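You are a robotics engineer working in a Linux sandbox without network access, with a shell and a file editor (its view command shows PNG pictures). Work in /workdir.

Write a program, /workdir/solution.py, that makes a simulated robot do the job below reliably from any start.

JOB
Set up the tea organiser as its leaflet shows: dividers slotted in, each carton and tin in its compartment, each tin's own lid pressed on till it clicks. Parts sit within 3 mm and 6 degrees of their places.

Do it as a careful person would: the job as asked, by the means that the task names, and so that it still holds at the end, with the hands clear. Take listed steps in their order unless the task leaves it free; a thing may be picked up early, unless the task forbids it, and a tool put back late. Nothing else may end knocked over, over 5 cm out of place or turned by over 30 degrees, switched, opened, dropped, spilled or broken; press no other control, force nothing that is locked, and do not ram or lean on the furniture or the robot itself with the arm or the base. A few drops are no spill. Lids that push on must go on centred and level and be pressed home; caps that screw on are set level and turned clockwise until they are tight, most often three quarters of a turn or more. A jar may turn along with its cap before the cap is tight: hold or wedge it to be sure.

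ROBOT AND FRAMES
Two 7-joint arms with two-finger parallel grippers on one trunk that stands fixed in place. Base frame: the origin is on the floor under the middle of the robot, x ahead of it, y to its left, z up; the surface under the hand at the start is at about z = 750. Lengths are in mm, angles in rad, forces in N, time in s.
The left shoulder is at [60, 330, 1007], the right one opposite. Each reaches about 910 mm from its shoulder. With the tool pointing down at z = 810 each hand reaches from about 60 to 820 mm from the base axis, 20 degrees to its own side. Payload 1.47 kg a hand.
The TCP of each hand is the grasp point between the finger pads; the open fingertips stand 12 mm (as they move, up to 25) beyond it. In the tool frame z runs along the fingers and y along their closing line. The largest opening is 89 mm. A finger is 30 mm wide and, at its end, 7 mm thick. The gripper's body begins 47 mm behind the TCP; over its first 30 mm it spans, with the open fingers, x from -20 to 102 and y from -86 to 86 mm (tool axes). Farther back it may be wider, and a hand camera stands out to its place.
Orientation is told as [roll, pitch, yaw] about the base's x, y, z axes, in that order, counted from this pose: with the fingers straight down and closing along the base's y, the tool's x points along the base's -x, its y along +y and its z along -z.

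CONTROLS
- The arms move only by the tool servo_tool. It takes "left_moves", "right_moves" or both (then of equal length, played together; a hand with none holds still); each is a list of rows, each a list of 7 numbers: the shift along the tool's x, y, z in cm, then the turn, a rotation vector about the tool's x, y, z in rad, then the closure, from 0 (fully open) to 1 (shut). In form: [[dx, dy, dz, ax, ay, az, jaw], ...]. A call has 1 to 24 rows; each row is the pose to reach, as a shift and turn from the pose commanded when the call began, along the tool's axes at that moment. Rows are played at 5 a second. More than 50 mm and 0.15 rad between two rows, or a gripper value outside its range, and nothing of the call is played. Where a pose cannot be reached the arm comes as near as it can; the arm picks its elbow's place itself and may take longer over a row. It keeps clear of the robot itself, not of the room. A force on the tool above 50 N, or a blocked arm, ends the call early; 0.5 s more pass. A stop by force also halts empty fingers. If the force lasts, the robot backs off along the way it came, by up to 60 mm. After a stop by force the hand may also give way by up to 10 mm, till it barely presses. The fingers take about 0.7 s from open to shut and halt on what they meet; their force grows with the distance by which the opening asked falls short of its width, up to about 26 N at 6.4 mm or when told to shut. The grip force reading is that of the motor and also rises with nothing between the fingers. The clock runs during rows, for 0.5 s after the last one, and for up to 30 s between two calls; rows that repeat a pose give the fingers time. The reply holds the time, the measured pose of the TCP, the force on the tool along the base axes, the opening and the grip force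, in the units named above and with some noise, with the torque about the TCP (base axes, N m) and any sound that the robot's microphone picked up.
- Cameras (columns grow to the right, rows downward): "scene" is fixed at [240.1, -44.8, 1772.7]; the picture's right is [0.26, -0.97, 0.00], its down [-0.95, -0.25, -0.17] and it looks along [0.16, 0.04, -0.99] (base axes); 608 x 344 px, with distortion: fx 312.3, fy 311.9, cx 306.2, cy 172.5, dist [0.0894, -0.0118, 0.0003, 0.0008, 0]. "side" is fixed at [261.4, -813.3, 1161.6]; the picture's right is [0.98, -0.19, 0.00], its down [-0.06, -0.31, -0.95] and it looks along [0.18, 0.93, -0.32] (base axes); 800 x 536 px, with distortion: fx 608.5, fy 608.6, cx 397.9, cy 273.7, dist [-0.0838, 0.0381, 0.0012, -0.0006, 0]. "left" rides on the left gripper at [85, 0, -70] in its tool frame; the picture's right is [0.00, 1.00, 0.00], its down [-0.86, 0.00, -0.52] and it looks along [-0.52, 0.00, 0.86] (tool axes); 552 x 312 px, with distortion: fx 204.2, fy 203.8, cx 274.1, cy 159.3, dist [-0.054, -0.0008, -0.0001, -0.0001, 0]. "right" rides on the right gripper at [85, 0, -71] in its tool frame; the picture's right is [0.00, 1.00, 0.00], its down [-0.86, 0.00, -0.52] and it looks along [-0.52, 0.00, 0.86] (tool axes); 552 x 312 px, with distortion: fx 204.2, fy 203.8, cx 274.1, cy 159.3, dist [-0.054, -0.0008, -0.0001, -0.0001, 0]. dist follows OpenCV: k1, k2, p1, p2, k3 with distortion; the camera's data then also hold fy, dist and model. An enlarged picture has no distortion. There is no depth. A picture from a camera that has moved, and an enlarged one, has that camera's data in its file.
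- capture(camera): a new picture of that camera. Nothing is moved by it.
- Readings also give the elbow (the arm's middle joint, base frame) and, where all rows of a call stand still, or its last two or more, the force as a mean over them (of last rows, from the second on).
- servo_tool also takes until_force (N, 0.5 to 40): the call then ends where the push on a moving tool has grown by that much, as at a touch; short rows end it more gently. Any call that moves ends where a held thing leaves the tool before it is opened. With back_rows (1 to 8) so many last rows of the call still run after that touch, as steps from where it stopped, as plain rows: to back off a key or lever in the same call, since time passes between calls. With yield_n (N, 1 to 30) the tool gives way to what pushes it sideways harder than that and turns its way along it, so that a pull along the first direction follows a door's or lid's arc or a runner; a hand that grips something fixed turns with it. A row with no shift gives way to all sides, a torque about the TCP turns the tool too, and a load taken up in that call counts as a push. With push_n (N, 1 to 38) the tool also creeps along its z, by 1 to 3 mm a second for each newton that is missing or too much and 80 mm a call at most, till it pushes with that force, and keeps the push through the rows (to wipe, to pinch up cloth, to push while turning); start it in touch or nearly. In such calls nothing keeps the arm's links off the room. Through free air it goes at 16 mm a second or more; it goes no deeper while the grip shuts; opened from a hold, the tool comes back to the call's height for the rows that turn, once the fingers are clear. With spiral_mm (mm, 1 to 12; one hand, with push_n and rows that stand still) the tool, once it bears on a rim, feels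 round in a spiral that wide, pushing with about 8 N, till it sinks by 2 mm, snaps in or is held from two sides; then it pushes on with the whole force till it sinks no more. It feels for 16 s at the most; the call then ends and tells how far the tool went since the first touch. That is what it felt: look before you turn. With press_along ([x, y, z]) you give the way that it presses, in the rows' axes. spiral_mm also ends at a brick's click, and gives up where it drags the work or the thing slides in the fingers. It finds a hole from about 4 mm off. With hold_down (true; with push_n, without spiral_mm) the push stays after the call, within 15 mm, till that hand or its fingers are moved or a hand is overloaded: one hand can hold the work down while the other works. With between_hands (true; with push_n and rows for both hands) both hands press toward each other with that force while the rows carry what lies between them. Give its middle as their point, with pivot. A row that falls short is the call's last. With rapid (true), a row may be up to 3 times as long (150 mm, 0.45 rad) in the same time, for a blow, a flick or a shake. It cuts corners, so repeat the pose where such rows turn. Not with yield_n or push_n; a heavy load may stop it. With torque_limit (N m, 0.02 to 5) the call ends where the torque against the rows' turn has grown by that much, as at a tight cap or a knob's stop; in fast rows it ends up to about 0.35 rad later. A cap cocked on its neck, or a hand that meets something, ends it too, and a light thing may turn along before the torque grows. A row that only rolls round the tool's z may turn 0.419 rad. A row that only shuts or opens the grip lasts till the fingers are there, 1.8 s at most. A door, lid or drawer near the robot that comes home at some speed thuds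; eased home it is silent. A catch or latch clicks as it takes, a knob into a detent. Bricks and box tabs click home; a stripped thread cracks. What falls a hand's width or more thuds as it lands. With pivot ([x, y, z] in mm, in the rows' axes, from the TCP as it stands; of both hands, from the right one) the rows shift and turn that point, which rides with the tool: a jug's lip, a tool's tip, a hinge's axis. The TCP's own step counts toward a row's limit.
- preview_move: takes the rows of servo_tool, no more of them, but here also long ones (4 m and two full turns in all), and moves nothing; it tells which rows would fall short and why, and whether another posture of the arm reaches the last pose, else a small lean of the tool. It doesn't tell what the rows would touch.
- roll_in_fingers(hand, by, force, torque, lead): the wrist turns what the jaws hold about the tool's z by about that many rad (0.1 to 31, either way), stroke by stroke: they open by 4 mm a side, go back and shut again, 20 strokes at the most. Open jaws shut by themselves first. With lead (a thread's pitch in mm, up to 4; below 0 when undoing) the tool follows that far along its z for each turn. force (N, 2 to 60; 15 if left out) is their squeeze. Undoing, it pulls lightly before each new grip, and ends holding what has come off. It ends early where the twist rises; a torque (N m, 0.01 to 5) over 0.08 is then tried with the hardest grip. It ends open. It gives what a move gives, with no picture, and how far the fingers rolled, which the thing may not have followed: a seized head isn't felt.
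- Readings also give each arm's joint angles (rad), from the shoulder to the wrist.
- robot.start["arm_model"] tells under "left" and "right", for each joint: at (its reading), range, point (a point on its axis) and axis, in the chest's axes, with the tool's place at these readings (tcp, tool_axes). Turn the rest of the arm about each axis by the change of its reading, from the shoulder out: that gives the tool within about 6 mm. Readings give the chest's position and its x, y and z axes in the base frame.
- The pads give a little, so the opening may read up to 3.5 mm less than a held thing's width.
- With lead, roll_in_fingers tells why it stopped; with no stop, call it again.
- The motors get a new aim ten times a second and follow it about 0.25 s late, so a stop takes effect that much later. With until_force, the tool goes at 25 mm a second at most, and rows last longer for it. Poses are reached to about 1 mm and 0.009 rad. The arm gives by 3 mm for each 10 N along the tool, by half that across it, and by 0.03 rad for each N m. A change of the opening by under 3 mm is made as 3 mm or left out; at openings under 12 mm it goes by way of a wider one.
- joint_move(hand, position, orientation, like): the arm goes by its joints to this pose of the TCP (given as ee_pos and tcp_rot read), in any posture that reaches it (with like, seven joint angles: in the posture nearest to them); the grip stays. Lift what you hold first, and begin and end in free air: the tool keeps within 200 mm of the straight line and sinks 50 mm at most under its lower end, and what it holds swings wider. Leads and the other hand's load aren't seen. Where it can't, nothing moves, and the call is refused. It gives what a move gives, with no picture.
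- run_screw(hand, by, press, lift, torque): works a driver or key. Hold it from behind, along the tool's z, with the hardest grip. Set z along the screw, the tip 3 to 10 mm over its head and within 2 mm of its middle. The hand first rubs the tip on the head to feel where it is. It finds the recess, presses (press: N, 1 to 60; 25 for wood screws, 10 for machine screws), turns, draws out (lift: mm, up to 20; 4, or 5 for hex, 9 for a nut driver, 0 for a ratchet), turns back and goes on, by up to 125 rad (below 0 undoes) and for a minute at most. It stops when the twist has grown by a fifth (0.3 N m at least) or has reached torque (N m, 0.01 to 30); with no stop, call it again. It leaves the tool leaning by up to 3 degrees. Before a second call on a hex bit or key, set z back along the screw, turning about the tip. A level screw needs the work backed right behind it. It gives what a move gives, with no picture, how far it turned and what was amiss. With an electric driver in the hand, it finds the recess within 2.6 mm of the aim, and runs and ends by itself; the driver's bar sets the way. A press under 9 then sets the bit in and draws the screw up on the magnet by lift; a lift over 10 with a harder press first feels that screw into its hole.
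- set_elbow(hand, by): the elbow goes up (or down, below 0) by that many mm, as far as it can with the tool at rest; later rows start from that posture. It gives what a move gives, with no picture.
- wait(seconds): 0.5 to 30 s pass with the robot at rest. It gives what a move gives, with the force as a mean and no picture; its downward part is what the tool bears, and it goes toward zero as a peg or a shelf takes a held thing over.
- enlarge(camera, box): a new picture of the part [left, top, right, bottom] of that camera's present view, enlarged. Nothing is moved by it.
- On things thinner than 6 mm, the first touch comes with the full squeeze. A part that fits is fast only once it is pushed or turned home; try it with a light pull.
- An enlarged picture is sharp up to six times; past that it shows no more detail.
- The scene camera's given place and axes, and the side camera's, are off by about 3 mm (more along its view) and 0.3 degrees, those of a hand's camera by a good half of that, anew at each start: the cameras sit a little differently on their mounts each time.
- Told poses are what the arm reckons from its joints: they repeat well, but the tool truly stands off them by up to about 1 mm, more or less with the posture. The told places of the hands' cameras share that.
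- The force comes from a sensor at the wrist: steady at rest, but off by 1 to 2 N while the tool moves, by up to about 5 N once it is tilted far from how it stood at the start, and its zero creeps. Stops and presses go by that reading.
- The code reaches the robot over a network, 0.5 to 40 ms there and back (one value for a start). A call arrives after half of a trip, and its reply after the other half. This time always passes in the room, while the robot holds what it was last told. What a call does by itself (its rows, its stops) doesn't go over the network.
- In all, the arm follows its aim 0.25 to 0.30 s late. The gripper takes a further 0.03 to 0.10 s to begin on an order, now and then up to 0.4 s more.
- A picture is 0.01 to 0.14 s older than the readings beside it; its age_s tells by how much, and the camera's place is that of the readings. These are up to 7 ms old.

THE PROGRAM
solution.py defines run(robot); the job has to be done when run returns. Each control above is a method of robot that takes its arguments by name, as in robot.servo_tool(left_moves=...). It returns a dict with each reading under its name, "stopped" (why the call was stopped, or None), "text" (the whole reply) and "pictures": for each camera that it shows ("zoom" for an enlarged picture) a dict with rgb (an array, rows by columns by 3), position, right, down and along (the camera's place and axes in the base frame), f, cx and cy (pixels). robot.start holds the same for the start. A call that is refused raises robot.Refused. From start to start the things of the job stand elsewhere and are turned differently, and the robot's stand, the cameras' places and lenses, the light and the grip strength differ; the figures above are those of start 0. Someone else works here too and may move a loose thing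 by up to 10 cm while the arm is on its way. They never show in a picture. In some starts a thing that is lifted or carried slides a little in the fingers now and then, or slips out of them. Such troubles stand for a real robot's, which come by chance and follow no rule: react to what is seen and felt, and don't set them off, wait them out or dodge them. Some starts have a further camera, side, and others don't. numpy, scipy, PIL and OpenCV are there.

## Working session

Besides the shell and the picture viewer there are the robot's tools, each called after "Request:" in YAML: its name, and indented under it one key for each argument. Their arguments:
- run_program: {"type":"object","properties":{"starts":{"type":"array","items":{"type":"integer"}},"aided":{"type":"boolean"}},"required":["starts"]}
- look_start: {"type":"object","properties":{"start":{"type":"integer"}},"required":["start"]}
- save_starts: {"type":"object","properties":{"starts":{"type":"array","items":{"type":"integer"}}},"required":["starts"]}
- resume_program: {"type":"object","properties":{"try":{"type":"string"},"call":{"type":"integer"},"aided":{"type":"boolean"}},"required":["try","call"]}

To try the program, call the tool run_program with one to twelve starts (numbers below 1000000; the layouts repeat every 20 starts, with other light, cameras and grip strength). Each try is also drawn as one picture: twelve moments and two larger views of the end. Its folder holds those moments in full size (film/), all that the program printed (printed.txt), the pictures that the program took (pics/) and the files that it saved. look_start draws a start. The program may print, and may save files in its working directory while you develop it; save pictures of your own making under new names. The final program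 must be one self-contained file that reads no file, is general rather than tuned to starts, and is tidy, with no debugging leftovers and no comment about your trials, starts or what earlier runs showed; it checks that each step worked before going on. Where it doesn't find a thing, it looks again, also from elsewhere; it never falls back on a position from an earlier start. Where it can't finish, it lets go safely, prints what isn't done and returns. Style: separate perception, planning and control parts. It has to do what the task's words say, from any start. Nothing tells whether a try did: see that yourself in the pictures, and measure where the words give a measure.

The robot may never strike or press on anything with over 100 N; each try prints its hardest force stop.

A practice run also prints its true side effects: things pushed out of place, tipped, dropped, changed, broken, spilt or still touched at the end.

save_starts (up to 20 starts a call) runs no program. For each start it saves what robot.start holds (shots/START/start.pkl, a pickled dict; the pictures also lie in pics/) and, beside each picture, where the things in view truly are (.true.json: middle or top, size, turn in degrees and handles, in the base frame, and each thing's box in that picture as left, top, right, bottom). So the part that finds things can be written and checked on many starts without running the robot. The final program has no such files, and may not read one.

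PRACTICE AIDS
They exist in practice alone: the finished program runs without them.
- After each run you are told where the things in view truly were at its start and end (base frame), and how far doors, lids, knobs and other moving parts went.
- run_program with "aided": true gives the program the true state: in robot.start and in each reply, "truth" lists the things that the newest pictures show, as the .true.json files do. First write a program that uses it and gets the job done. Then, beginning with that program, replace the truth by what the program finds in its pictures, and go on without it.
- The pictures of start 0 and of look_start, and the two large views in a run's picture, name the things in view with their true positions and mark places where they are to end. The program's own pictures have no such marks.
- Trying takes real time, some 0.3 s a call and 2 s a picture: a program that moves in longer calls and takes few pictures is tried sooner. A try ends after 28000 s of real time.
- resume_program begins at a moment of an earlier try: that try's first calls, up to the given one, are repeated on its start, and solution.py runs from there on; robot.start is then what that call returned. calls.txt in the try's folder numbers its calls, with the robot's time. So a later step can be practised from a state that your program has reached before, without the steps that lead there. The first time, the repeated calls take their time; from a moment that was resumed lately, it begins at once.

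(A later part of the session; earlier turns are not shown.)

```bash
cd /workdir && cat src/d_*.py
```

```text
from c_perception import *
# ======================================================================================
# Planning
# ======================================================================================

TRANSIT = TABLE + 133.0       # a height above everything on the table
HIGH = TRANSIT + 66.0         # the height of an empty hand's TCP when it travels by the joints
GRIP_DEPTH = {'divider': 18.0, 'carton': 24.0, 'tin': 16.5, 'lid': 8.6}
APPROACH_GAP, RELEASE_GAP = 5.0, 2.3      # between each finger and the part
MAX_TILT = 0.88               # of the tool, where it works near the table
MEETING = np.array([450.0, 0.0, 1030.0])  # where one hand passes a part to the other


class Arm:
    """What an arm can reach with its elbow up and its tool pointing about down."""
    SPIN_LIMIT = 2.75

    def __init__(self, side):
        self.side, self.shoulder = side, np.array([60.0, 330.0 * side, 1007.0])
        self.rest = np.array([340.0, 470.0 * side, 1060.0])

    def bearing(self, point):
        return np.arctan2(*(point - self.shoulder)[1::-1])

    def spin(self, pose):
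        """The angle of the last joint."""
        return wrap(self.side * (pose.yaw - self.bearing(pose.p)) - np.pi)

    def pose_at(self, point, spin):
        point = np.array(point, float)
        spin = np.clip(spin, -self.SPIN_LIMIT, self.SPIN_LIMIT)
        return tool_pose(*point, self.bearing(point) + self.side * (spin + np.pi))

    def nearest_pose(self, point, yaw):
        return self.pose_at(point, self.spin(tool_pose(*point, yaw)))

    def lookout(self, point, spin):
        """A pose from which the camera looks down at the point on a slant, as far as the arm reaches."""
        offset = (self.pose_at(point, spin) @ (50, 0, 0) - self.shoulder)[:2]
        offset = unit(offset) * np.clip(np.linalg.norm(offset), 260, 640)
        return self.pose_at((*(self.shoulder[:2] + offset), HIGH + 20), spin)

    def wrist(self, pose):
        """The wrist's place, counted from the shoulder."""
        return pose @ (0, 0, -247.0) - 76.0 * turn(UP * self.bearing(pose.p))[:, 0] - self.shoulder

    def stretch(self, pose):
        return np.linalg.norm(self.wrist(pose))

    def reaches(self, pose, height):
        """Whether the tool can come down to the pose from the height."""
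        return abs(self.spin(pose)) < self.SPIN_LIMIT and all(
            140 < self.stretch(end) < 628 for end in (pose, pose.at_height(height)))

    def posture(self, pose):
        """Joint angles for about that pose.  The elbow stands a little outward: with the upper arm
        upright the shoulder is singular, and passing there would wind its first joint to the end."""
        upper, fore, outward = 298.0, 351.0, 0.4
        stretch = np.clip(self.stretch(pose), fore - upper + 1, upper + fore - 1)
        forward = (np.arccos(unit(self.wrist(pose))[2]) - 0.17
                   - np.arccos((upper ** 2 + stretch ** 2 - fore ** 2) / (2 * upper * stretch)))
        heading, swing = -self.side * self.bearing(pose.p), np.arctan2(outward, forward)
        shoulder = heading - swing, np.hypot(outward, forward), swing
        if shoulder[0] < -2.6:
            shoulder = heading, forward, 0.0
        return [float(angle) for angle in (*shoulder, 1.9, -0.3, 1.2, self.spin(pose))]

    def route(self, start, goal, least_height):
        """Poses from over the start to over the goal, each at least at its least_height(pose).
        The wrist turns the way that it can."""
        ends = [np.r_[pose.p, self.spin(pose), tool_pose(*pose.p, pose.yaw).twist_to(pose)]
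                for pose in (start, goal)]
        change = ends[1] - ends[0]
        count = int(max(np.linalg.norm(change[:2]) / 13, np.linalg.norm(change[3:]) / 0.075)) + 2
        poses = [self.pose_at(state[:3], state[3]).nudged(state[4:]) for state in np.linspace(*ends, count)]
        poses[0], poses[-1] = start, goal
        heights = np.array([least_height(pose) for pose in poses])
        heights[[0, -1]] = np.maximum(heights[[0, -1]], (start.p[2], goal.p[2]))
        apart = abs(np.arange(count)[:, None] - np.arange(count))
        heights = (heights - 24.0 * np.maximum(apart - 1, 0)).max(axis=1)
        return [pose.at_height(height) for pose, height in zip(poses, heights)]


class Relief:
    """A map of the greatest height of the obstacles within some distance."""
    CELL = 5.0
    CORNERS = WORK_AREA + [[-250], [250]]

    def __init__(self, obstacles, distance):
        heights = np.full((np.ptp(self.CORNERS, axis=0) / self.CELL + 1).astype(int), TABLE)
        np.maximum.at(heights, self.cells(obstacles), obstacles[:, 2])
        span = np.arange(-(distance // self.CELL), distance // self.CELL + 1) * self.CELL
        disc = np.hypot(span[:, None], span) <= distance + 2
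        self.heights = ndimage.maximum_filter(heights, footprint=disc)

    def cells(self, points):
        cells = np.round((np.clip(points[..., :2], *self.CORNERS) - self.CORNERS[0]) / self.CELL).astype(int)
        return cells[..., 0], cells[..., 1]

    def at(self, points):
        return self.heights[self.cells(points)]


def carrying_height(scene, bulk):
    """A function that tells how high the tool must be in a pose for its bulk to pass over everything."""
    tall = scene.clutter[scene.clutter[:, 2] > TABLE + 35] * (1, 1, 0) + UP * (TRANSIT - 20)
    parts, clutter = Relief(scene.obstacles(), 15.0), Relief(tall, 25.0)

    def least_height(pose):
        points = pose @ bulk
        under = np.maximum(parts.at(points), clutter.at(points)).clip(min=TABLE + RIM)
        return pose.p[2] + (under + 20 - points[:, 2]).max()

    return least_height


def clearance(tool, opening, obstacles):
    """The least distance between the hand and the obstacles as it comes along its axis to the pose."""
    low, high = hand_boxes(opening).transpose(1, 0, 2)
    low[:, 2] = -np.inf
    local = tool.inverse() @ obstacles
    near = local[((local > low.min(axis=0) - 15) & (local < high.max(axis=0) + 15)).all(axis=1)][:, None]
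    gaps = np.maximum(low - near, near - high)
    distances = np.linalg.norm(np.maximum(gaps, 0), axis=2) + np.minimum(gaps.max(axis=2), 0)
    return distances.min(initial=15.0)


def ground_clearance(tool, opening):
    corners = np.array([list(product(*box.T)) for box in hand_boxes(opening)])
    return (tool @ corners)[..., 2].min() - TABLE


@dataclass
class Plan:
    arm: Arm
    grip: Pose                # the tool in the part's frame
    width: float              # of the part between the fingers
    gap: float                # between each finger and the part, as the hand comes at it
    seat: Pose = None         # where the part is to go, in its home's frame

    @property
    def opening(self):
        return self.width + 2 * self.gap


def gap_for(room):
    """The gap that lets the fingers pass midway between the part and what stands next to it."""
    return np.clip((RELEASE_GAP + room) / 2, RELEASE_GAP, APPROACH_GAP)


def failures_near(tool, failed):
    """How many of the tool poses that have failed are like this one."""
    return sum(abs(tool.twist_to(pose) * [1, 1, 1, 40, 40, 40]).max() < 12 for pose in failed)


# ---- Moving an upright part to its place -------------------------------------------------

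def grip_on(part, yaw, lean):
    """The tool's pose in the part's frame.  A divider is held with one end under the camera."""
    length, width, height = part.shape.size
    along = length / 2 - 87.5 if part.kind == 'divider' else 0.0
    depth = GRIP_DEPTH[part.kind] - 15.7 * abs(np.sin(lean)) * (part.kind == 'lid')
    tips = tool_pose(0, 0, height - depth, yaw).nudged([along, 0, 0, 0, lean, 0])
    return tips.backed(fingertip(width))


def plan_move(scene, part, arms, failed):
    """The arm and grip that take the part to its place with the most room; None if there is none."""
    width = part.shape.size[1]
    count = round(2 * np.pi / (part.shape.symmetry or np.pi / 24))
    yaws = np.arange(count) * 2 * np.pi / count
    turns = [0] if part.kind == 'tin' or part.closed else range(count)
    around_pick, around_place = scene.obstacles(part), scene.obstacles(part, part.home)
    best_merit, best, best_room = -np.inf, None, 0.0
    for lean in (0.0, 0.12, -0.12, 0.22, -0.22, 0.32, -0.32):
        grips = [grip_on(part, yaw, lean) for yaw in yaws]
        height = TRANSIT + grips[0].p[2]
        picks = [part.pose @ grip for grip in grips]
        drops = [part.home.pose @ part.place @ grip for grip in grips]
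        pick_room = [clearance(pose, width + 2 * RELEASE_GAP, around_pick) for pose in picks]
        drop_room = [clearance(pose, width + 2 * RELEASE_GAP, around_place) for pose in drops]
        for arm in arms:
            drop_spins = {j: arm.spin(pose) for j, pose in enumerate(drops) if arm.reaches(pose, height)}
            for i in (i for i, pose in enumerate(picks) if pick_room[i] > 0 and arm.reaches(pose, height)):
                effort = 8 * abs(lean) + 0.003 * arm.stretch(picks[i]) + 3 * failures_near(picks[i], failed)
                for k in (k for k in turns if (i + k) % count in drop_spins):
                    j = (i + k) % count
                    room = min(pick_room[i], drop_room[j])
                    merit = (min(room, 4.0) + 0.2 * min(pick_room[i], 12.0) + 0.3 * min(drop_room[j], 6.0)
                             - effort - 0.1 * abs(drop_spins[j] - arm.spin(picks[i])))
                    if merit > best_merit:
                        seat = part.place @ Pose.level(0, 0, 0, yaws[k])
                        best_merit, best_room = merit, room
                        best = Plan(arm, grips[i], width, gap_for(pick_room[i]), seat)
        if best_room > 0.5:
            break
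    return best


# ---- Standing up a part that has fallen --------------------------------------------------

def any_grips(shape, direction, spread):
    """All grips that come within the spread (rad) of the direction, in the part's frame.
    Each is told as its firmness, the tool's pose and the width between the fingers."""
    skin = shape.skin(2.0)[0] - shape.middle
    closings = np.eye(3) if shape.symmetry else [UP, *circle(1, 0, 24)[:12]]
    for closing, angle in product(closings, np.arange(24) * np.pi / 12):
        approach = turn(closing * angle) @ (UP if closing[2] < 0.5 else np.eye(3)[1])
        across, width = np.cross(closing, approach), 2 * (skin @ closing).max()
        if width > 80 or approach @ direction < np.cos(spread):
            continue
        face = skin[skin @ closing > width / 2 - 0.15] @ np.column_stack([across, approach])
        for offset, depth, side in product((0, -20, 20, -40, 40), (31, 22, 15, 8.5, 5.5, 2.7), (1, -1)):
            under = face[abs(face[:, 0] - offset) < 11]
            if len(under) > 3:
                tip = under[:, 1].min() + depth
                lever = np.linalg.norm(under[under[:, 1] < tip].mean(axis=0))
                tips = Pose(shape.middle + offset * across + tip * approach,
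                            np.column_stack([side * across, side * closing, approach]))
                yield np.log(min(depth, 15)) * 2 - lever / 20, tips.backed(fingertip(width)), width


def stands_up(grip, width):
    """Whether a hand with that grip can stand the part upright on the table."""
    return -grip.R[2, 2] > np.cos(MAX_TILT) and ground_clearance(grip.shifted(UP * TABLE), width) > 0.5


def plan_rescue(scene, part, arms, failed):
    """A grip on a part however it lies, best one that can stand it up; None if there is none."""
    options = []
    for firmness, grip, width in any_grips(part.shape, -part.pose.R[2], MAX_TILT):
        tool = part.pose @ grip
        lays_down = part.kind == 'carton' and grip.R[2, 2] < 0.75
        gain = (9 - 2 * grip.tilt) * stands_up(grip, width) + 6 * lays_down - 3 * (width > 60)
        options.append((firmness + gain - 3 * tool.tilt - 3 * failures_near(tool, failed), grip, width))
    obstacles, own = scene.obstacles(part), part.pose @ part.shape.points
    best_merit, best = -np.inf, None
    for merit, grip, width in sorted(options, key=lambda option: -option[0]):
        if merit + 4.0 < best_merit:
            break
        tool, opening = part.pose @ grip, width + 2 * RELEASE_GAP
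        able = [arm for arm in arms if arm.reaches(tool, HIGH)]
        if able and ground_clearance(tool, width) > 0.5 and clearance(tool, opening + 6, own) > 0.5:
            room = clearance(tool, opening, obstacles)
            if room > -0.5 and merit + min(room, 4.0) > best_merit:
                arm = min(able, key=lambda arm: abs(arm.stretch(tool) - 420) + 40 * abs(arm.spin(tool)))
                best_merit, best = merit + min(room, 4.0), Plan(arm, grip, width, gap_for(room))
    return best


def plan_handover(shape, giver, taker):
    """How the taker (an arm) gets a grip from above on what the giver's plan holds: the taker's plan,
    and the poses in which the part could be offered.  The tools lean toward each other."""
    bulk = giver.grip @ np.vstack([hand_points(giver.width), hand_points(giver.width + 2 * APPROACH_GAP)])
    options = []
    for firmness, grip, width in any_grips(shape, -UP, 0.1):
        if stands_up(grip, width):
            plan = Plan(taker, grip, width, 2 * APPROACH_GAP)
            cameras_together = grip.R[:, 0] @ giver.grip.R[:, 0]
            room = min(clearance(grip, plan.opening, bulk), 8.0)
            options.append((firmness + room + 0.3 * cameras_together, plan))
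    plan = max(options, key=lambda option: option[0])[1]
    giving, taking = giver.grip.R[:, 2], plan.grip.R[:, 2]
    in_part = axes_from(taking - giving, taking + giving + 0.01 * giver.grip.R[:, 0])
    opposed = giving @ taking < -0.8
    poses = []
    for roll in np.arange(-5.9, 6) * np.pi / 6 if opposed else (0.0, -0.4, 0.4):
        axes = turn([0, roll, 0]) @ axes_from(np.array([0, giver.arm.side, 0]), -UP) @ in_part.T
        poses.append(Pose(MEETING - axes @ shape.middle, axes))
    if opposed:
        poses.sort(key=lambda pose: -(pose @ giver.grip).R[2, 0] - (pose @ plan.grip).R[2, 0])
    return plan, poses


def stance(shape, plan):
    """How the plan's grip can put a part on the table: upright if it can, else lying as low as it can."""
    if stands_up(plan.grip, plan.width):
        return Pose(UP * TABLE)
    _, closing, approach = plan.grip.R.T
    sides = circle(1, 0, 4 if shape.symmetry else 24)
    ups = [up for up in (-UP, *sides) if -approach @ up > np.cos(MAX_TILT)]
    up = min(ups or [-approach], key=lambda up: np.ptp(shape.points @ up) + approach @ up)
    axes = axes_from(UP, np.eye(3)[1]) @ axes_from(up, closing).T
    return Pose(UP * (TABLE - (shape.points @ up).min()) - (axes @ shape.middle) * (1, 1, 0), axes)


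def plan_set_down(scene, part, plan, start):
    """The tool's pose that puts the held part on a free spot of the table near the start, or None.
    A carton that has to lie is laid so that a slanted grip can get at its top."""
    rest, obstacles = stance(part.shape, plan), scene.obstacles()
    grips = [rest @ plan.grip]
    if part.kind == 'carton' and abs(rest.R[2, 2]) < 0.5:
        slanted = [rest @ grip_on(part, k * np.pi / 2, np.pi / 4) for k in range(4)]
        grips.append(min(slanted, key=lambda tool: tool.R[2, 2]))
    spots = grid(*(np.arange(low, high, 12.0) for low, high in WORK_AREA.T), [0.0]).reshape(-1, 3)
    spots = spots[abs(np.linalg.norm((spots - plan.arm.shoulder)[:, :2], axis=1) - 440) < 170]
    outline = rest @ part.shape.skin(12.0)[0]
    options = []
    for margin in (30.0, 15.0):
        relief = Relief(obstacles, margin)
        for turned in (Pose.level(0, 0, 0, k * np.pi / 6) for k in range(12)):
            prints = spots[:, None] + turned @ outline
            free = (relief.at(prints) <= TABLE).all(axis=1)
            free[free] = (scene.table.distance(prints[free]) < -margin).all(axis=1)
            effort = 40 * abs(wrap((turned @ grips[0]).yaw - start.yaw)) - 8 * margin
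            options += [(effort + np.linalg.norm((spot - start.p)[:2]), turned.shifted(spot))
                        for spot in spots[free]]
    for _, place in sorted(options, key=lambda option: option[0]):
        tools = [place @ grip for grip in grips]
        if all(plan.arm.reaches(tool, HIGH) for tool in tools) and all(
                clearance(tool, plan.width + 2 * APPROACH_GAP, obstacles) > 10 for tool in tools):
            return tools[0]
    return None
```

```bash
cd /workdir && cat src/e_*.py && sed -n 1,200p src/f_*.py
```

```text
from d_planning import *
# ======================================================================================
# Control
# ======================================================================================

ROWS_PER_SECOND, MAX_ROWS = 5, 24
ROW_UNITS = np.array([0.1, 0.1, 0.1, 1, 1, 1])            # rows tell shifts in cm
EMPTY_PACE, LOADED_PACE = (210.0, 0.7), (75.0, 0.45)      # mm/s and rad/s


class Setback(Exception):
    """A move did not work as planned."""


class Hand:
    """One arm with its gripper and camera."""

    def __init__(self, robot, name):
        self.robot, self.name = robot, name
        self.arm = Arm(1 if name == 'left' else -1)
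        self.clicks = 0                            # how many have been heard during its moves
        self.read(robot.start)
        self.aim = self.pose                       # the commanded pose, which the rows count from
        self.opening = FULL_OPENING
        self.part, self.load = None, None          # the part that it took, and its pose in the tool frame
        self.least_width = 0.0                     # any less between the fingers, and the part is gone
        self.parked = False
        self.correction = np.zeros(6)
        self.table_tone = None
        self.start_view = View(robot.start['pictures'][name])
        self.mount = self.pose.inverse() @ self.start_view.told

    # ---- Sensing ------------------------------------------------------------------------

    def read(self, reply):
        def value(key):
            return np.array(reply[f'{self.name}_{key}'], float)

        axes = Rotation.from_euler('xyz', value('tcp_rot')).as_matrix() @ POINTING_DOWN
        self.pose, self.width = Pose(value('ee_pos'), axes), float(value('grip_width'))
        self.clicks += 'snap' in reply.get('text', '')

    @property
    def holding(self):
        return self.part is not None and self.width > self.least_width

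    def check_load(self):
        if self.part and not self.holding:
            raise Setback('it slipped out of the fingers')

    def near(self, pose):
        return np.abs(pose.twist_to(self.pose) * [1, 1, 1, 100, 100, 100]).max() < 2.0

    def bulk(self):
        """Points all through the hand and over what it holds, in the tool frame."""
        points = hand_points(self.width)
        return np.vstack([points, self.load @ self.part.shape.points]) if self.part else points

    def look(self, points=None, at_load=False):
        """A picture from the hand's camera; with points, enlarged around them."""
        if points is None:
            picture = self.robot.capture(camera=self.name)['pictures'][self.name]
        else:
            box = frame_around(self.start_view, self.start_view.project(points, self.pose @ self.mount))
            picture = self.robot.enlarge(camera=self.name, box=box)['pictures']['zoom']
        boxes = hand_boxes(self.width, camera=False, fingers=not (at_load and self.part.kind == 'divider'))
        blockers = [Solid.box(*box).placed(self.pose, 1.0) for box in boxes]
        if self.part and not at_load:
            blockers += [solid.placed(self.pose @ self.load, 0.7) for solid in self.part.shape.solids]
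        return View(picture, self.pose @ self.mount, self.correction, blockers, self.table_tone)

    # ---- Moving through free air --------------------------------------------------------

    def follow(self, poses, speed=None, **options):
        """Goes straight from pose to pose, as far as it reaches.  Returns whether a force stopped it."""
        pace = LOADED_PACE if self.part else EMPTY_PACE
        waypoints, last = [], self.aim
        for pose in poses:
            twist = last.twist_to(pose)
            seconds = max(np.linalg.norm(twist[:3]) / (speed or pace[0]), np.linalg.norm(twist[3:]) / pace[1])
            count = int(seconds * ROWS_PER_SECOND) + 1
            waypoints += [last.nudged(twist * k / count) for k in range(1, count + 1)]
            last = pose
        closure = float(np.clip(1 - self.opening / FULL_OPENING, 0, 1))
        self.parked = False
        while waypoints:
            batch, waypoints = waypoints[:MAX_ROWS], waypoints[MAX_ROWS:]
            rows = [[*map(float, self.aim.twist_to(pose) * ROW_UNITS), closure] for pose in batch]
            try:
                reply = self.robot.servo_tool(**{f'{self.name}_moves': rows}, **options)
            except self.robot.Refused as refusal:
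                raise Setback(f'the {self.name} arm refused a move') from refusal
            self.read(reply)
            short = reply['stopped'] or 'out of reach' in reply['text']
            self.aim = self.pose if short else batch[-1]
            if 'left the tool' in (reply['stopped'] or ''):
                self.least_width = np.inf
            self.check_load()
            if short:
                return bool(reply['stopped'])
        return False

    def move(self, *poses):
        if self.follow([*poses, poses[-1]]):
            raise Setback(f'the {self.name} arm met something')

    def rise(self, height):
        if self.aim.p[2] < height - 1:
            self.move(self.aim.at_height(height))

    def swing_to(self, pose):
        """Goes to the pose by the joints.  Returns whether there was a way."""
        angles = Rotation.from_matrix(pose.R @ POINTING_DOWN).as_euler('xyz')
        try:
            self.read(self.robot.joint_move(hand=self.name, position=pose.p.tolist(),
                                            orientation=angles.tolist(), like=self.arm.posture(pose)))
        except self.robot.Refused:
            return False
        self.aim, self.parked = pose if self.near(pose) else self.pose, False
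        self.check_load()
        return True

    def safe_height(self, pose):
        """The height from which the hand may go by the joints, when it is turned like the pose."""
        return HIGH + max(0.0, -(self.bulk() @ pose.R[2]).min() - 26)

    def travel(self, goal):
        """Goes over everything on the table to the pose, or to a safe height above it."""
        self.rise(self.safe_height(self.aim))
        goal = goal.at_height(max(goal.p[2], self.safe_height(goal)))
        if not self.swing_to(goal):
            self.move(*self.arm.route(self.aim, goal, self.safe_height))

    def carry(self, goal, scene):
        """Takes the load to above the pose, no higher than what stands under its way calls for."""
        route = self.arm.route(self.aim, goal, carrying_height(scene, self.bulk()))
        self.move(route[0], *route)
        if not self.near(route[-1]):
            self.travel(route[-1])
            self.move(route[-1])

    def park(self):
        if not self.parked:
            self.travel(self.arm.pose_at(self.arm.rest, self.arm.spin(self.aim)))
        self.parked = True

    def steer(self, misfit, tolerance, lever=60.0):
        """Corrects the pose till misfit(), a twist, leaves all within lever of the TCP within tolerance.
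        The arm ignores small steps, so each correction backs off first in what is to change."""
        tries = np.zeros(2)
        while True:
            error = misfit()
            off = np.array([abs(error[:3] * (1, 1, 0.3)).max(), lever * abs(error[3:] * (0.2, 0.2, 1)).max()])
            needed = off >= tolerance * (1 + tries / 12)
            if not needed.any():
                return
            if tries.max() >= 10:
                raise Setback(f'the {self.name} hand does not come to its aim')
            gains = needed * np.where(off > 1.0, 1.0, np.maximum(1 / (tries + 1.5), 0.35))
            tries += needed
            goal = self.aim.nudged(error * np.repeat(gains, 3))
            self.move(goal.nudged(np.array([0, 0, -5.0 * needed[0], 0, 0, 0.04 * needed[1]])), goal)

    # ---- Moving into touch --------------------------------------------------------------

    def lower(self, height, speed=None, force=4.0):
        """Goes straight down to the height, or till it touches.  Returns whether it touched."""
        return self.follow([self.aim.at_height(height)], speed, until_force=force)

    def sink(self, height):
        """Goes slowly down to about the height, past light touches that give way."""
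        before = np.inf
        while height + 2.0 < self.pose.p[2] < before - 0.7:
            before = self.pose.p[2]
            self.lower(height - 2.0, 7)

    def push(self, force):
        """Presses down with the force and lets up again.  Under load the arm springs away from its
        shoulder, which would drag the work along, so it aims toward the shoulder by as much."""
        outward = turn(UP * self.arm.bearing(self.aim.p))[:, 0]
        self.follow([self.aim.shifted(-30 * (UP + 0.3 * outward))], 12, until_force=force)

    # ---- Gripping -----------------------------------------------------------------------

    def set_opening(self, opening):
        self.opening = float(np.clip(opening, 0, FULL_OPENING))
        self.follow([self.aim] * 2)

    def grasp(self, part, pose, plan):
        """Comes along the tool's axis at the part, which is at the pose, and closes on it."""
        goal, start = pose @ plan.grip, self.aim
        self.steer(lambda: self.pose.twist_to(goal) * (1, 1, 0, 1, 1, 1), 0.6)
        left = self.pose.twist_to(goal)[2]
        if self.follow([self.aim.backed(-left)], until_force=4.0):
            short = self.pose.twist_to(goal)[2] > 3.0
            self.move(start if short else self.aim.backed(0.8))
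            if short:
                raise Setback('the fingers met something on their way')
        load = self.pose.inverse() @ pose
        self.set_opening(0)
        if not -3.5 < self.width - plan.width < 2.5 or self.width < 1.0:
            self.set_opening(plan.opening)
            self.move(start)
            raise Setback('the fingers did not close on it')
        self.part, self.load, self.least_width = part, load, self.width / 2

    def release(self, width, gap=RELEASE_GAP):
        """Opens the fingers by the gap beyond the width.  Returns where the part then should be."""
        pose = self.pose @ self.load
        self.part, self.load = None, None
        self.set_opening(max(width + 2 * gap, 14))
        return pose
from e_control import *
# ======================================================================================
# The job
# ======================================================================================

MOVES_PER_PART = 24
HOVER = {'divider': RIM - FLOOR + 3.0, 'carton': RIM - FLOOR + 10.0, 'tin': RIM - FLOOR + 10.0,
         'lid': TRANSIT - TABLE - FLOOR - LID_SEAT}       # how high over its seat a part is lined up


def around(part, margin):
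    return part.pose @ part.shape.corners(margin)


class Job:
    def __init__(self, robot):
        self.robot, self.scene = robot, Scene()
        self.hands = [Hand(robot, 'right'), Hand(robot, 'left')]
        self.arms = [hand.arm for hand in self.hands]
        self.plan = None          # by which the part in hand was taken
        self.failed = []          # the tool poses of grips that did not work
        self.moves = dict.fromkeys(self.scene.parts, 0)

    def hand_of(self, arm):
        return self.hands[self.arms.index(arm)]

    def other(self, hand):
        return self.hands[1 - self.hands.index(hand)]

    def loaded_hand(self):
        return next((hand for hand in self.hands if hand.part), None)

    def hand_for(self, arm):
        """The hand of that arm, once the other one is out of its way."""
        hand = self.hand_of(arm)
        self.other(hand).park()
        return hand

    def hand_near(self, point):
        """The hand that holds a part, else the one that is best placed to look at the point."""
        def effort(hand):
            return np.linalg.norm(point - hand.arm.shoulder) + 150 * hand.parked - 1000 * bool(hand.part)

        return self.hand_for(min(self.hands, key=effort).arm)

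    # ---- The first look at the table ----------------------------------------------------

    def overview(self):
        """Views of the whole table, by camera: from the scene's, and from two places for each hand."""
        for hand in self.hands:
            hand.park()
        whole = View(self.robot.start['pictures']['scene'])
        box = frame_around(whole, whole.project(grid((210, 760), (-360, 330), [TABLE + 30]).reshape(-1, 3)))
        views = {None: [View(self.robot.enlarge(camera='scene', box=box)['pictures']['zoom'])]}
        for hand in self.hands:
            side, views[hand] = hand.arm.side, []
            self.hand_for(hand.arm)
            for x, y, yaw in ((470, 270, -np.pi / 2), (275, 110, 0.0)):
                hand.travel(tool_pose(x, y * side, 1060, yaw * side))
                views[hand].append(hand.look())
        for hand, taken in views.items():
            for view in taken:
                view.table_tone = view.measure_table_tone()
            if hand:
                hand.table_tone = taken[-1].table_tone
        return views

    def calibrate(self, hand):
        """Looks at the organiser from its four sides, which corrects the camera's mounting."""
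        organiser = self.scene.organiser
        self.hand_for(hand.arm)
        yaws = organiser.pose.yaw + np.arange(4) * np.pi / 2
        poses = [hand.arm.nearest_pose(tool_pose(*organiser.pose.p[:2], TABLE + 175, yaw) @ (40, 0, 0), yaw)
                 for yaw in yaws]
        views = []
        for pose in sorted(poses, key=hand.arm.spin, reverse=hand.arm.spin(hand.aim) > 0):
            hand.travel(pose)
            hand.move(pose)
            views.append(hand.look(around(organiser, 4)))
        correction, fit = calibrate(organiser.shape, organiser.pose, views, ())
        if fit.support < 0.8:
            raise Setback('the organiser is not where it was seen')
        hand.correction, organiser.pose = correction, fit.pose.levelled(TABLE)
        return views

    def hunt(self, part, views):
        """Searches the views for a part, and adds views from all over the table till it shows."""
        lookouts = [(arm, np.array([x, y * arm.side, TABLE]))
                    for x, y in ((640, 150), (380, 260)) for arm in self.arms]
        while not self.scene.find(part, views):
            if not lookouts:
                raise Setback(f'the {part.name} was not found')
            arm, point = lookouts.pop(0)
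            views += self.look_around(self.hand_for(arm), point)

    def survey(self):
        """Finds all parts and whatever else stands on the table."""
        scene = self.scene
        for part in scene.parts:
            part.pose = None
        taken = self.overview()
        views = sum(taken.values(), [])
        scene.find_table(views)
        self.hunt(scene.organiser, views)
        close_views = []
        for hand in self.hands[::-1]:
            close_views += self.calibrate(hand)
            for view in taken[hand]:
                view.camera = view.told.nudged(hand.correction)
        align(taken[None][0], scene.organiser)
        standing = scene.of_kind('stand', 'lid', 'tin', 'carton')
        for part in sorted(standing, key=lambda part: part.colour == 'white'):     # much else is white too
            self.hunt(part, views)
        scene.find_dividers(views)
        if not scene.find_front(views + close_views):
            raise Setback('the name plate was not found')
        scene.map_clutter(views)

    # ---- Keeping track of the parts -----------------------------------------------------

    @staticmethod
    def look_around(hand, point, half_width=150):
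        """Views of the table around the point, from three sides."""
        frame = point * (1, 1, 0) + grid(*[(-half_width, half_width)] * 2, [TABLE + 30]).reshape(-1, 3)
        if not hand.part:
            hand.rise(HIGH)
            hand.set_opening(FULL_OPENING)
        views = []
        for spin in np.array([2.1, 0.0, -2.1]) * np.sign(hand.arm.spin(hand.aim) or 1):
            hand.travel(hand.arm.lookout(point, spin))
            views.append(hand.look(frame))
        return views

    def look_for(self, part):
        """Finds a part that has been moved or has fallen: near its last place, else on the whole table."""
        scene, point = self.scene, part.pose @ part.shape.middle
        views, area = self.look_around(self.hand_near(point), point), point[:2] + [[-130], [130]]
        if not scene.refind(part, views, area):
            if not scene.refind(part, views + sum(self.overview().values(), []), WORK_AREA):
                raise Setback('it is nowhere to be seen')
            raise Setback('it is far from where it was')
        part.doubted = False
        scene.recheck(scene.known(part, scene.organiser), views, area)

    def watch(self, hand, part):
        """Takes a close look at a part, which has to be about where it is expected."""
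        expected, view = around(part, 0), hand.look(around(part, 10))
        if not self.scene.sight(part, [view]) or np.linalg.norm(around(part, 0) - expected, axis=1).max() > 6:
            part.doubted = True
            raise Setback('it is not where it was seen')
        return view

    def read_tin(self, hand, tin):
        """Looks at the tin's wall from one side after another till an end of its label shows."""
        views = []
        while not tin.label_read:
            views.append(self.watch(hand, tin))
            yaw, certain = read_label(tin.pose, views, self.scene.solids(tin))
            tin.pose, tin.label_read = Pose.level(*tin.pose.p, yaw), certain or len(views) > 4
            if not tin.label_read:
                rays = [(view.camera.p - tin.pose.p)[:2] for view in views]
                sides = [hand.arm.nearest_pose(tin.pose.p, yaw + np.pi / 2 + end)
                         for end in (-LABEL_SPAN, LABEL_SPAN)]
                hand.travel(min(sides, key=lambda pose: max(pose.R[:2, 0] @ ray for ray in rays)))

    def inspect(self, parts):
        """Looks at the organiser from all round, and at those of the parts that others do not hide."""
        organiser = self.scene.organiser
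        views = self.look_around(self.hand_near(organiser.pose.p), organiser.pose.p, 110)
        if not self.scene.sight(organiser, views):
            self.look_for(organiser)
        filled = any(part.kind == 'carton' for part in parts)
        for part in parts:
            hidden = {'divider': filled, 'tin': part.closed}.get(part.kind, False)
            if not hidden:
                part.doubted = not self.scene.sight(part, views)

    # ---- Taking an upright part to its place --------------------------------------------

    def take(self, hand, part, plan):
        try:
            hand.grasp(part, part.pose, plan)
        except Setback:
            part.doubted = True
            self.failed.append(part.pose @ plan.grip)
            raise
        self.plan, part.pose, part.holder = plan, None, None

    def let_go(self, hand):
        """Opens the hand and lifts it clear.  Where its part has come to rest has yet to be seen."""
        part = hand.part
        part.pose, part.doubted = hand.release(self.plan.width), True
        hand.rise(hand.safe_height(hand.aim))

    @staticmethod
    def measure_load(hand):
        """Finds the held part in the fingers."""
        shape, held = hand.part.shape, hand.pose @ hand.load
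        if shape.kind == 'divider':
            ends = grid((-100, -30), (-8, 8), (5, 9)), grid((60, 100), (-12, 12), (5, 9))
```

```bash
cd /workdir && sed -n 200,400p src/f_*.py; cat tools/t_cases.py; cat tools/x_debug.py; cat tools/ed.py
```

```text
            ends = grid((-100, -30), (-8, 8), (5, 9)), grid((60, 100), (-12, 12), (5, 9))
            frames = [hand.pose @ end.reshape(-1, 3) for end in ends]
        else:
            frames = [held @ shape.corners(8)]
        if shape.kind == 'carton':
            shape = squeezed(shape, hand.load.R[1], hand.width)
        fit = locate_held(shape, held, hand.pose, [hand.look(frame, at_load=True) for frame in frames])
        if fit.support > 0.5:
            hand.load = hand.pose.inverse() @ fit.pose

    def seat_pose(self, hand):
        """The pose of the tool with its part in the seat."""
        return hand.part.home.pose @ self.plan.seat @ hand.load.inverse()

    def sighted_seat_pose(self, hand):
        """The same, after a new look at the part's home."""
        home = hand.part.home
        if not self.scene.sight(home, [hand.look(around(home, 5))]):
            self.look_for(home)
            raise Setback(f'the {home.name} is not where it was seen')
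        return self.seat_pose(hand)

    def put(self, hand):
        """Carries the held part home, lines it up by eye and lowers it till it rests in its seat."""
        kind, above = hand.part.kind, UP * HOVER[hand.part.kind]
        hand.carry(self.seat_pose(hand).shifted(above), self.scene)
        self.measure_load(hand)
        goal = self.sighted_seat_pose(hand).shifted(above)
        if hand.pose.p[2] > goal.p[2] + 8:
            hand.steer(lambda: hand.pose.twist_to(goal.at_height(hand.pose.p[2])), 1.0)
            if hand.lower(goal.p[2]):
                raise Setback('it met something on the way down')
            self.measure_load(hand)
        hand.steer(lambda: hand.pose.twist_to(self.sighted_seat_pose(hand).shifted(above)),
                   {'divider': 0.25, 'lid': 0.45}.get(kind, 0.7), hand.part.shape.size[0] / 2)
        seated = self.seat_pose(hand).p[2]
        if kind == 'divider':
            hand.sink(seated)
        elif not hand.lower(seated + 10, 10 if kind == 'lid' else None):
            hand.lower(seated - 8, 6, 3.0)
        if hand.pose.p[2] > seated + (2 if kind == 'divider' else 4):
            raise Setback('it does not go in')

    def press(self, hand, lid):
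        """Presses on the lid's middle with shut fingers, harder and harder till it clicks."""
        top, clicks = lid.pose.p[2] + lid.shape.size[2] + fingertip(0), hand.clicks
        hand.rise(top + 12)
        hand.set_opening(0)
        hand.move(tool_pose(*lid.pose.p[:2], top + 12, hand.aim.yaw))
        hand.lower(top - 8, 10, 3.0)
        for force in (26, 33, 40):
            hand.push(force)
            if hand.clicks > clicks:
                self.scene.close(lid)
                return

    def bring_home(self, part, plan):
        hand = self.hand_for(plan.arm)
        hand.travel(part.pose @ plan.grip)
        if part.kind == 'tin' and not part.label_read:
            return self.read_tin(hand, part)
        self.watch(hand, part)
        hand.set_opening(plan.opening)
        hand.lower((part.pose @ plan.grip).p[2] + GRIP_DEPTH[part.kind] + 10)
        self.watch(hand, part)
        self.take(hand, part, plan)
        try:
            self.put(hand)
        except Setback:
            if not hand.holding or (part.home.kind == 'tin' and not part.home.done):
                raise
            self.put(hand)
        hand.release(plan.width)
        part.pose, part.holder, part.doubted = part.home.pose @ plan.seat, part.home, True
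        if part.kind == 'lid' and not part.closed:
            self.press(hand, part)
        hand.rise(HIGH)
        part.doubted = not self.scene.sight(part, [hand.look(around(part, 8))])

    # ---- Standing up a part that has fallen ---------------------------------------------

    def rescue(self, part):
        """Takes a part however it lies."""
        plan = plan_rescue(self.scene, part, self.arms, self.failed)
        part.doubted = True
        if plan is None:
            raise Setback('the fingers cannot get at it')
        hand, goal = self.hand_for(plan.arm), part.pose @ plan.grip
        start = goal.backed(45)
        hand.travel(start)
        hand.set_opening(plan.opening)
        if hand.lower(start.p[2]):
            self.failed.append(goal)
            raise Setback('the hand met something on the way down')
        self.take(hand, part, plan)

    def hand_over(self, giver, taker):
        """Passes the held part to the other hand, which grips it from the part's top."""
        plan, offers = plan_handover(giver.part.shape, self.plan, taker.arm)
        giver.rise(giver.safe_height(giver.aim))
        taker.set_opening(plan.opening)
        for offer in offers:
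            waiting = {giver: (offer @ self.plan.grip).backed(90), taker: (offer @ plan.grip).backed(90)}
            if all(hand.swing_to(pose) for hand, pose in waiting.items()):
                break
        else:
            raise Setback('the hands cannot meet')
        try:
            giver.move(offer @ self.plan.grip)
            taker.move((offer @ plan.grip).backed(40))
            taker.grasp(giver.part, giver.pose @ giver.load, plan)
            giver.release(self.plan.width, APPROACH_GAP)
            self.plan = plan
        finally:
            empty = taker if giver.part else giver
            empty.move(waiting[empty])

    def set_down(self, hand):
        """Puts the held part on a free spot of the table, upright if the grip allows."""
        goal = plan_set_down(self.scene, hand.part, self.plan, hand.pose)
        if goal is None:
            raise Setback('there is no room to set it down')
        hand.carry(goal, self.scene)
        if not hand.lower(goal.p[2] + 12):
            hand.lower(goal.p[2] - 6, 8, 5.0)
        self.let_go(hand)

    def put_aside(self, hand):
        """Sets the held part down, by way of the other hand if only that can stand it up.
        A carton would not bear the squeeze of two hands: it is laid down for a better grip."""
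        if hand.part.kind != 'carton' and not stands_up(self.plan.grip, self.plan.width):
            with suppress(Setback):
                self.hand_over(hand, self.other(hand))
            hand = self.hand_for(self.plan.arm)
            hand.travel(hand.arm.pose_at(MEETING, hand.arm.spin(hand.aim)))
        self.set_down(hand)

    # ---- The order of work --------------------------------------------------------------

    def next_move(self, part):
        """Does what the part needs next."""
        hand = self.loaded_hand()
        if hand and not hand.holding:
            self.let_go(hand)
        elif hand:
            self.put_aside(hand)
        elif part.doubted:
            self.look_for(part)
        elif part.upright and (plan := plan_move(self.scene, part, self.arms, self.failed)):
            self.bring_home(part, plan)
        else:
            self.rescue(part)

    def finish(self, parts):
        """Works on the parts in their order till all are done."""
        trouble = 'it does not stay in its place'
        while not all(part.done for part in parts):
            part = next(part for part in parts if not part.done)
            self.moves[part] += 1
            if self.moves[part] > MOVES_PER_PART:
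                raise Setback(f'{part.name}: {trouble}')
            try:
                self.next_move(part)
            except Setback as setback:
                trouble = setback

    def work(self):
        try:
            self.survey()
        except Setback:
            self.survey()
        parts = []
        for step in self.scene.steps:
            parts += step
            while not all(part.done for part in parts):
                self.finish(parts)
                self.inspect(parts)

    def stand_back(self):
        """Puts down whatever is still held, and takes the hands out of the way."""
        for hand in sorted(self.hands, key=lambda hand: hand.part is None):
            with suppress(Setback):
                if hand.holding:
                    self.set_down(hand)
            with suppress(Setback):
                if hand.holding:
                    hand.lower(TABLE)
            with suppress(Setback):
                if hand.part:
                    self.let_go(hand)
                hand.park()


def run(robot):
    job = Job(robot)
    try:
        job.work()
    except Setback as setback:
        left = [part.name for step in job.scene.steps for part in step if not part.done]
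        print(f'Stopped ({setback}). Not done: {", ".join(left) or "the last check"}.')
    job.stand_back()
import sys,time,glob;sys.path.insert(0,'/workdir/tools')
from t_any import *
def truth_of(T,part,near):
    w=part.name.split();ts=[t for t in T or [] if (part.kind=='divider' and ' '.join(w[-2:]) in t['name']) or (part.kind!='divider' and w[0] in t['name'] and t['name'].endswith(w[-1]))]
    return min(ts,key=lambda t:np.linalg.norm(t['centre']-near)) if ts else None
def collect():
    out=[]
    for f in sorted(glob.glob('/workdir/runs/*/cases.pkl')):
        cs=pickle.load(open(f,'rb'))
        if not cs: continue
        L,_=pickle.load(open(f.replace('cases','log'),'rb'))
        for c in cs:
            if c['part'] in('organiser','stand') or not c['truth']: continue
            c['views']=[d for d in L if d['call'] in c['calls'] and d['tag'] in('look_around','overview')];c['id']=f.split('/')[-2]+':%d'%max(c['calls']);out.append(c)
    pickle.dump(out,open('/tmp/cases.pkl','wb'));print(len(out))
def build(c):
    S=Scene();V=[]
    for p in S.parts: p.pose=c['poses'][p.name] and Pose(*c['poses'][p.name])
    by={p.name:p for p in S.parts}
    for p in S.parts: p.holder=by.get(c['holders'][p.name])
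    S.table=Solid(*c['table']);S.clutter=c['clutter']
    for d in c['views']:
        v=View.__new__(View);v.__dict__.update(d);v._cache={};v.told=Pose(*d['told']);v.camera=Pose(*d['camera']);v.rgb=d['rgb'].astype(np.float32);v.blockers=[Solid(*b) for b in d['blockers']];V.append(v)
    return S,by[c['part']],V
def solve(c):
    S,p,V=build(c);t0=time.time()
    pose=search_any_way(p,V,c['area'],S.known(p),S.table,[p.pose,p.home.pose@p.place])
    m=(pose or p.pose)@p.shape.middle;t=truth_of(c['truth'],p,m)
    inside=t and ((np.array(t['centre'][:2])>c['area'][0]-15)&(np.array(t['centre'][:2])<c['area'][1]+15)).all()
    if pose is None: return pose,not inside,'%s %s NONE inside=%s'%(c['id'],p.name,inside)
    if t is None: return pose,False,'%s %s no truth, found %s'%(c['id'],p.name,m.round(0))
    e=m-t['centre'];tilt=np.degrees(np.arccos(np.clip(pose.R[2,2],-1,1)))
    return pose,np.linalg.norm(e)<2.5 and abs(tilt-t['tilt'])<4,'%s %s err %s tilt %.0f/%d top %.0f yaw %d %.0fs'%(c['id'],p.name,e.round(1),tilt,t['tilt'],np.degrees(np.arctan2(pose.R[1,2],pose.R[0,2])),t['yaw'],time.time()-t0)
def cases(*keys): return [c for c in pickle.load(open('/tmp/cases.pkl','rb')) if not keys or any(k in c['id']+' '+c['part'] for k in keys)]
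def one(c): return solve(c)[1:]
if __name__=='__main__':
    if sys.argv[1:]==['collect']: collect();sys.exit()
    from multiprocessing import Pool
    allp='-a' in sys.argv;cs=cases(*[a for a in sys.argv[1:] if a!='-a']);R=Pool(2).map(one,cs,1)
    for ok,s in R:
        if allp or not ok: print('  ' if ok else 'XX',s)
    print(sum(ok for ok,_ in R),'of',len(R))
import pickle, traceback, sys, time as _time
np.set_printoptions(precision=2,suppress=True,linewidth=200)
LOG=[];TRACE=[];CTX={'n':0}
def tr(*a): TRACE.append('%d t%.0f '%(CTX['n'],CTX.get('clock',0))+' '.join(str(x) for x in a))
def ps(p): return None if p is None else '(%.1f %.1f %.1f|%.1f t%.1f)'%(*p.p,np.degrees(p.yaw),np.degrees(np.arccos(np.clip(p.R[2,2],-1,1))))
def fmt(x):
    if isinstance(x,Pose): return ps(x)
    if isinstance(x,Part): return x.name+str(ps(x.pose))
    if isinstance(x,Fit): return 'fit%s s%.2f n%d'%(ps(x.pose),x.support,x.count)
    if isinstance(x,Plan): return 'plan %s w%.0f gap %.1f grip%s dir%s'%('RL'[x.arm.side>0],x.width,x.gap,ps(x.grip),x.grip.R[:,2])
    if isinstance(x,Hand): return x.name
    if isinstance(x,(float,np.floating)): return '%.2f'%x
    if isinstance(x,tuple): return ' '.join(fmt(y) for y in x)
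    if isinstance(x,(bool,np.bool_,str,int,type(None),np.ndarray)): return str(x)
    return ''
def spy(owner,name):
    f=owner[name] if isinstance(owner,dict) else getattr(owner,name)
    def g(*a,**k):
        try: r=f(*a,**k)
        except Setback as e: tr(name,*[fmt(x) for x in a if isinstance(x,(Part,Hand))],'SETBACK',e);raise
        tr(name,*[fmt(x) for x in a if isinstance(x,(Part,Hand))],'->',fmt(r));return r
    if isinstance(owner,dict): owner[name]=g
    else: setattr(owner,name,staticmethod(g) if isinstance(vars(owner)[name],staticmethod) else g)
class Proxy:
    def __init__(s,r): s.r=r;s.start=r.start;s.Refused=r.Refused
    def __getattr__(s,n):
        def g(**k):
            fake=n=='servo_tool' and CTX.get('drop') and CTX['drop'](k)
            try: r=getattr(s.r,n)(**k)
            except s.Refused as e: tr('SETBACK refused',n,k.get('position'),str(e)[:200]);raise
            if fake: r['stopped']='(harness) the held thing left the tool'
            CTX['n']+=1;CTX['clock']=r.get('clock',0);CTX['truth']=r.get('truth',CTX.get('truth'))
            if n in('servo_tool','joint_move'):
                h=k.get('hand') or ('left' if 'left_moves' in k else 'right');t=r['text'];i=t.lower().find('heard')
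                tr('  ',n[0],h[0],len(k.get(h+'_moves',[])),{a:b for a,b in k.items() if a[-5:]!='moves' and n[0]=='s'} or '',r[h+'_ee_pos'],r[h+'_tcp_rot'],'w',r[h+'_grip_width'],'F',r[h+'_contact_force'],r[h+'_moment'],'q',np.round(r[h+'_joint angles'],1)[[0,1,2,6]],'OUT' if 'out of reach' in t else '',(r['stopped'] or '')[:110],t[i:i+90].split('\n')[0] if i>=0 else '')
                CTX.setdefault('texts',{})[CTX['n']]=t
            return r
        return g
_View=View.__init__
def _vi(s,*a,**k):
    _View(s,*a,**k);s.call=CTX['n'];s.hand=None;s.tag='';LOG.append(s)
    if len(LOG)>12: LOG[-12]._cache={}
    if len(LOG)>45: LOG[-45].rgb=LOG[-45].rgb.astype(np.uint8);LOG[-45]._cache={}
View.__init__=_vi
_look=Hand.look
def _lk(s,*a,**k):
    v=_look(s,*a,**k);v.hand=s.name;v.tool=s.pose;v.tag=sys._getframe(1).f_code.co_name;v.truth=CTX.get('truth');v.load=s.load and (s.load.p,s.load.R);return v
Hand.look=_lk
def dump():
    out=[]
    for v in LOG:
        d=dict(v.__dict__);d.update(rgb=v.rgb.astype(np.uint8),told=(v.told.p,v.told.R),camera=(v.camera.p,v.camera.R),_cache={},blockers=[(b.normals,b.offsets) for b in v.blockers])
        if 'tool' in d:d['tool']=(v.tool.p,v.tool.R)
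        out.append(d)
    pickle.dump((out,CTX.get('truth0')),open('log.pkl','wb'));pickle.dump(CTX.get('texts'),open('texts.pkl','wb'));pickle.dump(CTX.get('cases'),open('cases.pkl','wb'))
    open('trace.txt','w').write('\n'.join(TRACE)+'\n')
for n in ('sight','find','find_front'): spy(Scene,n)
for n in [k for k in vars(Job) if k[0]!='_' and k not in('hand_for','hand_of','other','hand_near','loaded_hand','overview','seat_pose','sighted_seat_pose','next_move','measure_load','finish','work')]: spy(Job,n)
for n in ('locate_held','calibrate','read_label','plan_move','plan_rescue','plan_set_down','plan_handover'): spy(globals(),n)
_steer=Hand.steer
def _st(hand,misfit,*a):
    def m():
        e=misfit();tr('   misfit',e*[1,1,1,1e3,1e3,1e3]);return e
    return _steer(hand,m,*a)
Hand.steer=_st
_nm=Job.next_move
def nm(s,part):
    try: return _nm(s,part)
    except Setback as e: tr('MOVE FAILED',part.name,e);raise
Job.next_move=nm
_rf=Scene.refind
def rf(s,part,views,area):
    pk=lambda p:p and (p.p,p.R)
    case=dict(calls=[v.call for v in views],part=part.name,area=area,poses={q.name:pk(q.pose) for q in s.parts},holders={q.name:q.holder and q.holder.name for q in s.parts},table=(s.table.normals,s.table.offsets),clutter=s.clutter,truth=CTX.get('truth'))
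    t0=_time.process_time();r=_rf(s,part,views,area);c=part.pose@part.shape.middle;t=truth_of(part,c)
    tr('REFIND',fmt(part),r,'in',part.holder and part.holder.name,'%.0fs'%(_time.process_time()-t0),*(['err',(c-t['centre']).round(1),'true',t['centre'],t.get('yaw'),t.get('tilt')] if t else []))
    case['found']=pk(part.pose) if r else None;CTX.setdefault('cases',[]).append(case);return r
Scene.refind=rf
def truth_of(part,near):
    words=part.name.split();ts=[t for t in CTX.get('truth') or [] if (part.kind=='divider' and ' '.join(words[-2:]) in t['name']) or (part.kind!='divider' and words[0] in t['name'] and t['name'].endswith(words[-1]))]
    return min(ts,key=lambda t:np.linalg.norm(t['centre']-near)) if ts else None
_ml=Job.measure_load
def ml(hand):
    part=hand.part;before=hand.load;r=_ml(hand);c=hand.pose@hand.load@part.shape.middle;t=truth_of(part,c)
    tr('   LOAD',part.name,'change',(before.twist_to(hand.load)*[1,1,1,57,57,57]).round(1),*(['err',(c-t['centre']).round(1),'tilt',t['tilt'],round(np.degrees((hand.pose@hand.load).tilt),1)] if t else []));return r
Job.measure_load=staticmethod(ml)
def grade(T):
    o=[t for t in T if t['name']=='tea organiser'][0];O=Pose.level(*o['centre'][:2],0,np.radians(o['yaw'])).inverse();out=[];worst=[0,0]
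    want={'long divider':(0,0,774,0,180),'short divider':(32.5,0,774,90,180),'sugar carton':(-65,32.5,800,0,90),'stirrer carton':(0,32.5,812,0,90),'sweetener carton':(65,32.5,790,0,90)}
    for c,x in(('red',-65),('green',0),('blue',65)): want[c+' tea tin']=(x,-32.5,789,0,360);want[c+' tin lid']=(x,-32.5,819,0,1e-6)
    for t in T:
        if t['name'] in want:
            *p,yaw,per=want[t['name']];q=O@t['centre']
            if t['name'][:5]=='short': q[0]=abs(q[0])
            d=np.linalg.norm(q-p);a=max(abs(wrap(t['yaw']-o['yaw']-yaw,per)),t['tilt']);worst=np.maximum(worst,(d,a));out.append(t['name'])
            if d>2.2 or a>3.5: print('OFF',t['name'],(q-p).round(1),a)
    print('GRADE n',len(out),'worst %.1f mm %.0f deg'%tuple(worst))
_run=run
def run(robot):
    CTX['truth0']=robot.start.get('truth');t=_time.time()
    try:
        _run(Proxy(robot))
        if CTX['truth0']: grade(robot.capture(camera='scene')['truth'])
    except Exception: print(traceback.format_exc()[-400:])
    finally: dump();print(*[x[:130].replace('MOVE FAILED ','') for x in TRACE if 'FAILED' in x][:5],sep='\n');print('calls',CTX['n'],'setbacks',sum('FAILED' in x for x in TRACE),'real %.0f'%(_time.time()-t))
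def sub(path,old,new,cnt=1):
    path='/workdir/'+path;s=open(path).read();assert s.count(old)>=1,(path,old);open(path,'w').write(s.replace(old,new,cnt))
def between(path,a,b,new):
    path='/workdir/'+path;s=open(path).read();i=s.index(a);j=s.index(b,i) if b else len(s);open(path,'w').write(s[:i]+new+s[j:])
A,B,C,D,E,F=['src/'+n+'.py' for n in('a_geometry','b_models','c_perception','d_planning','e_control','f_job')];X='tools/x_debug.py'
```

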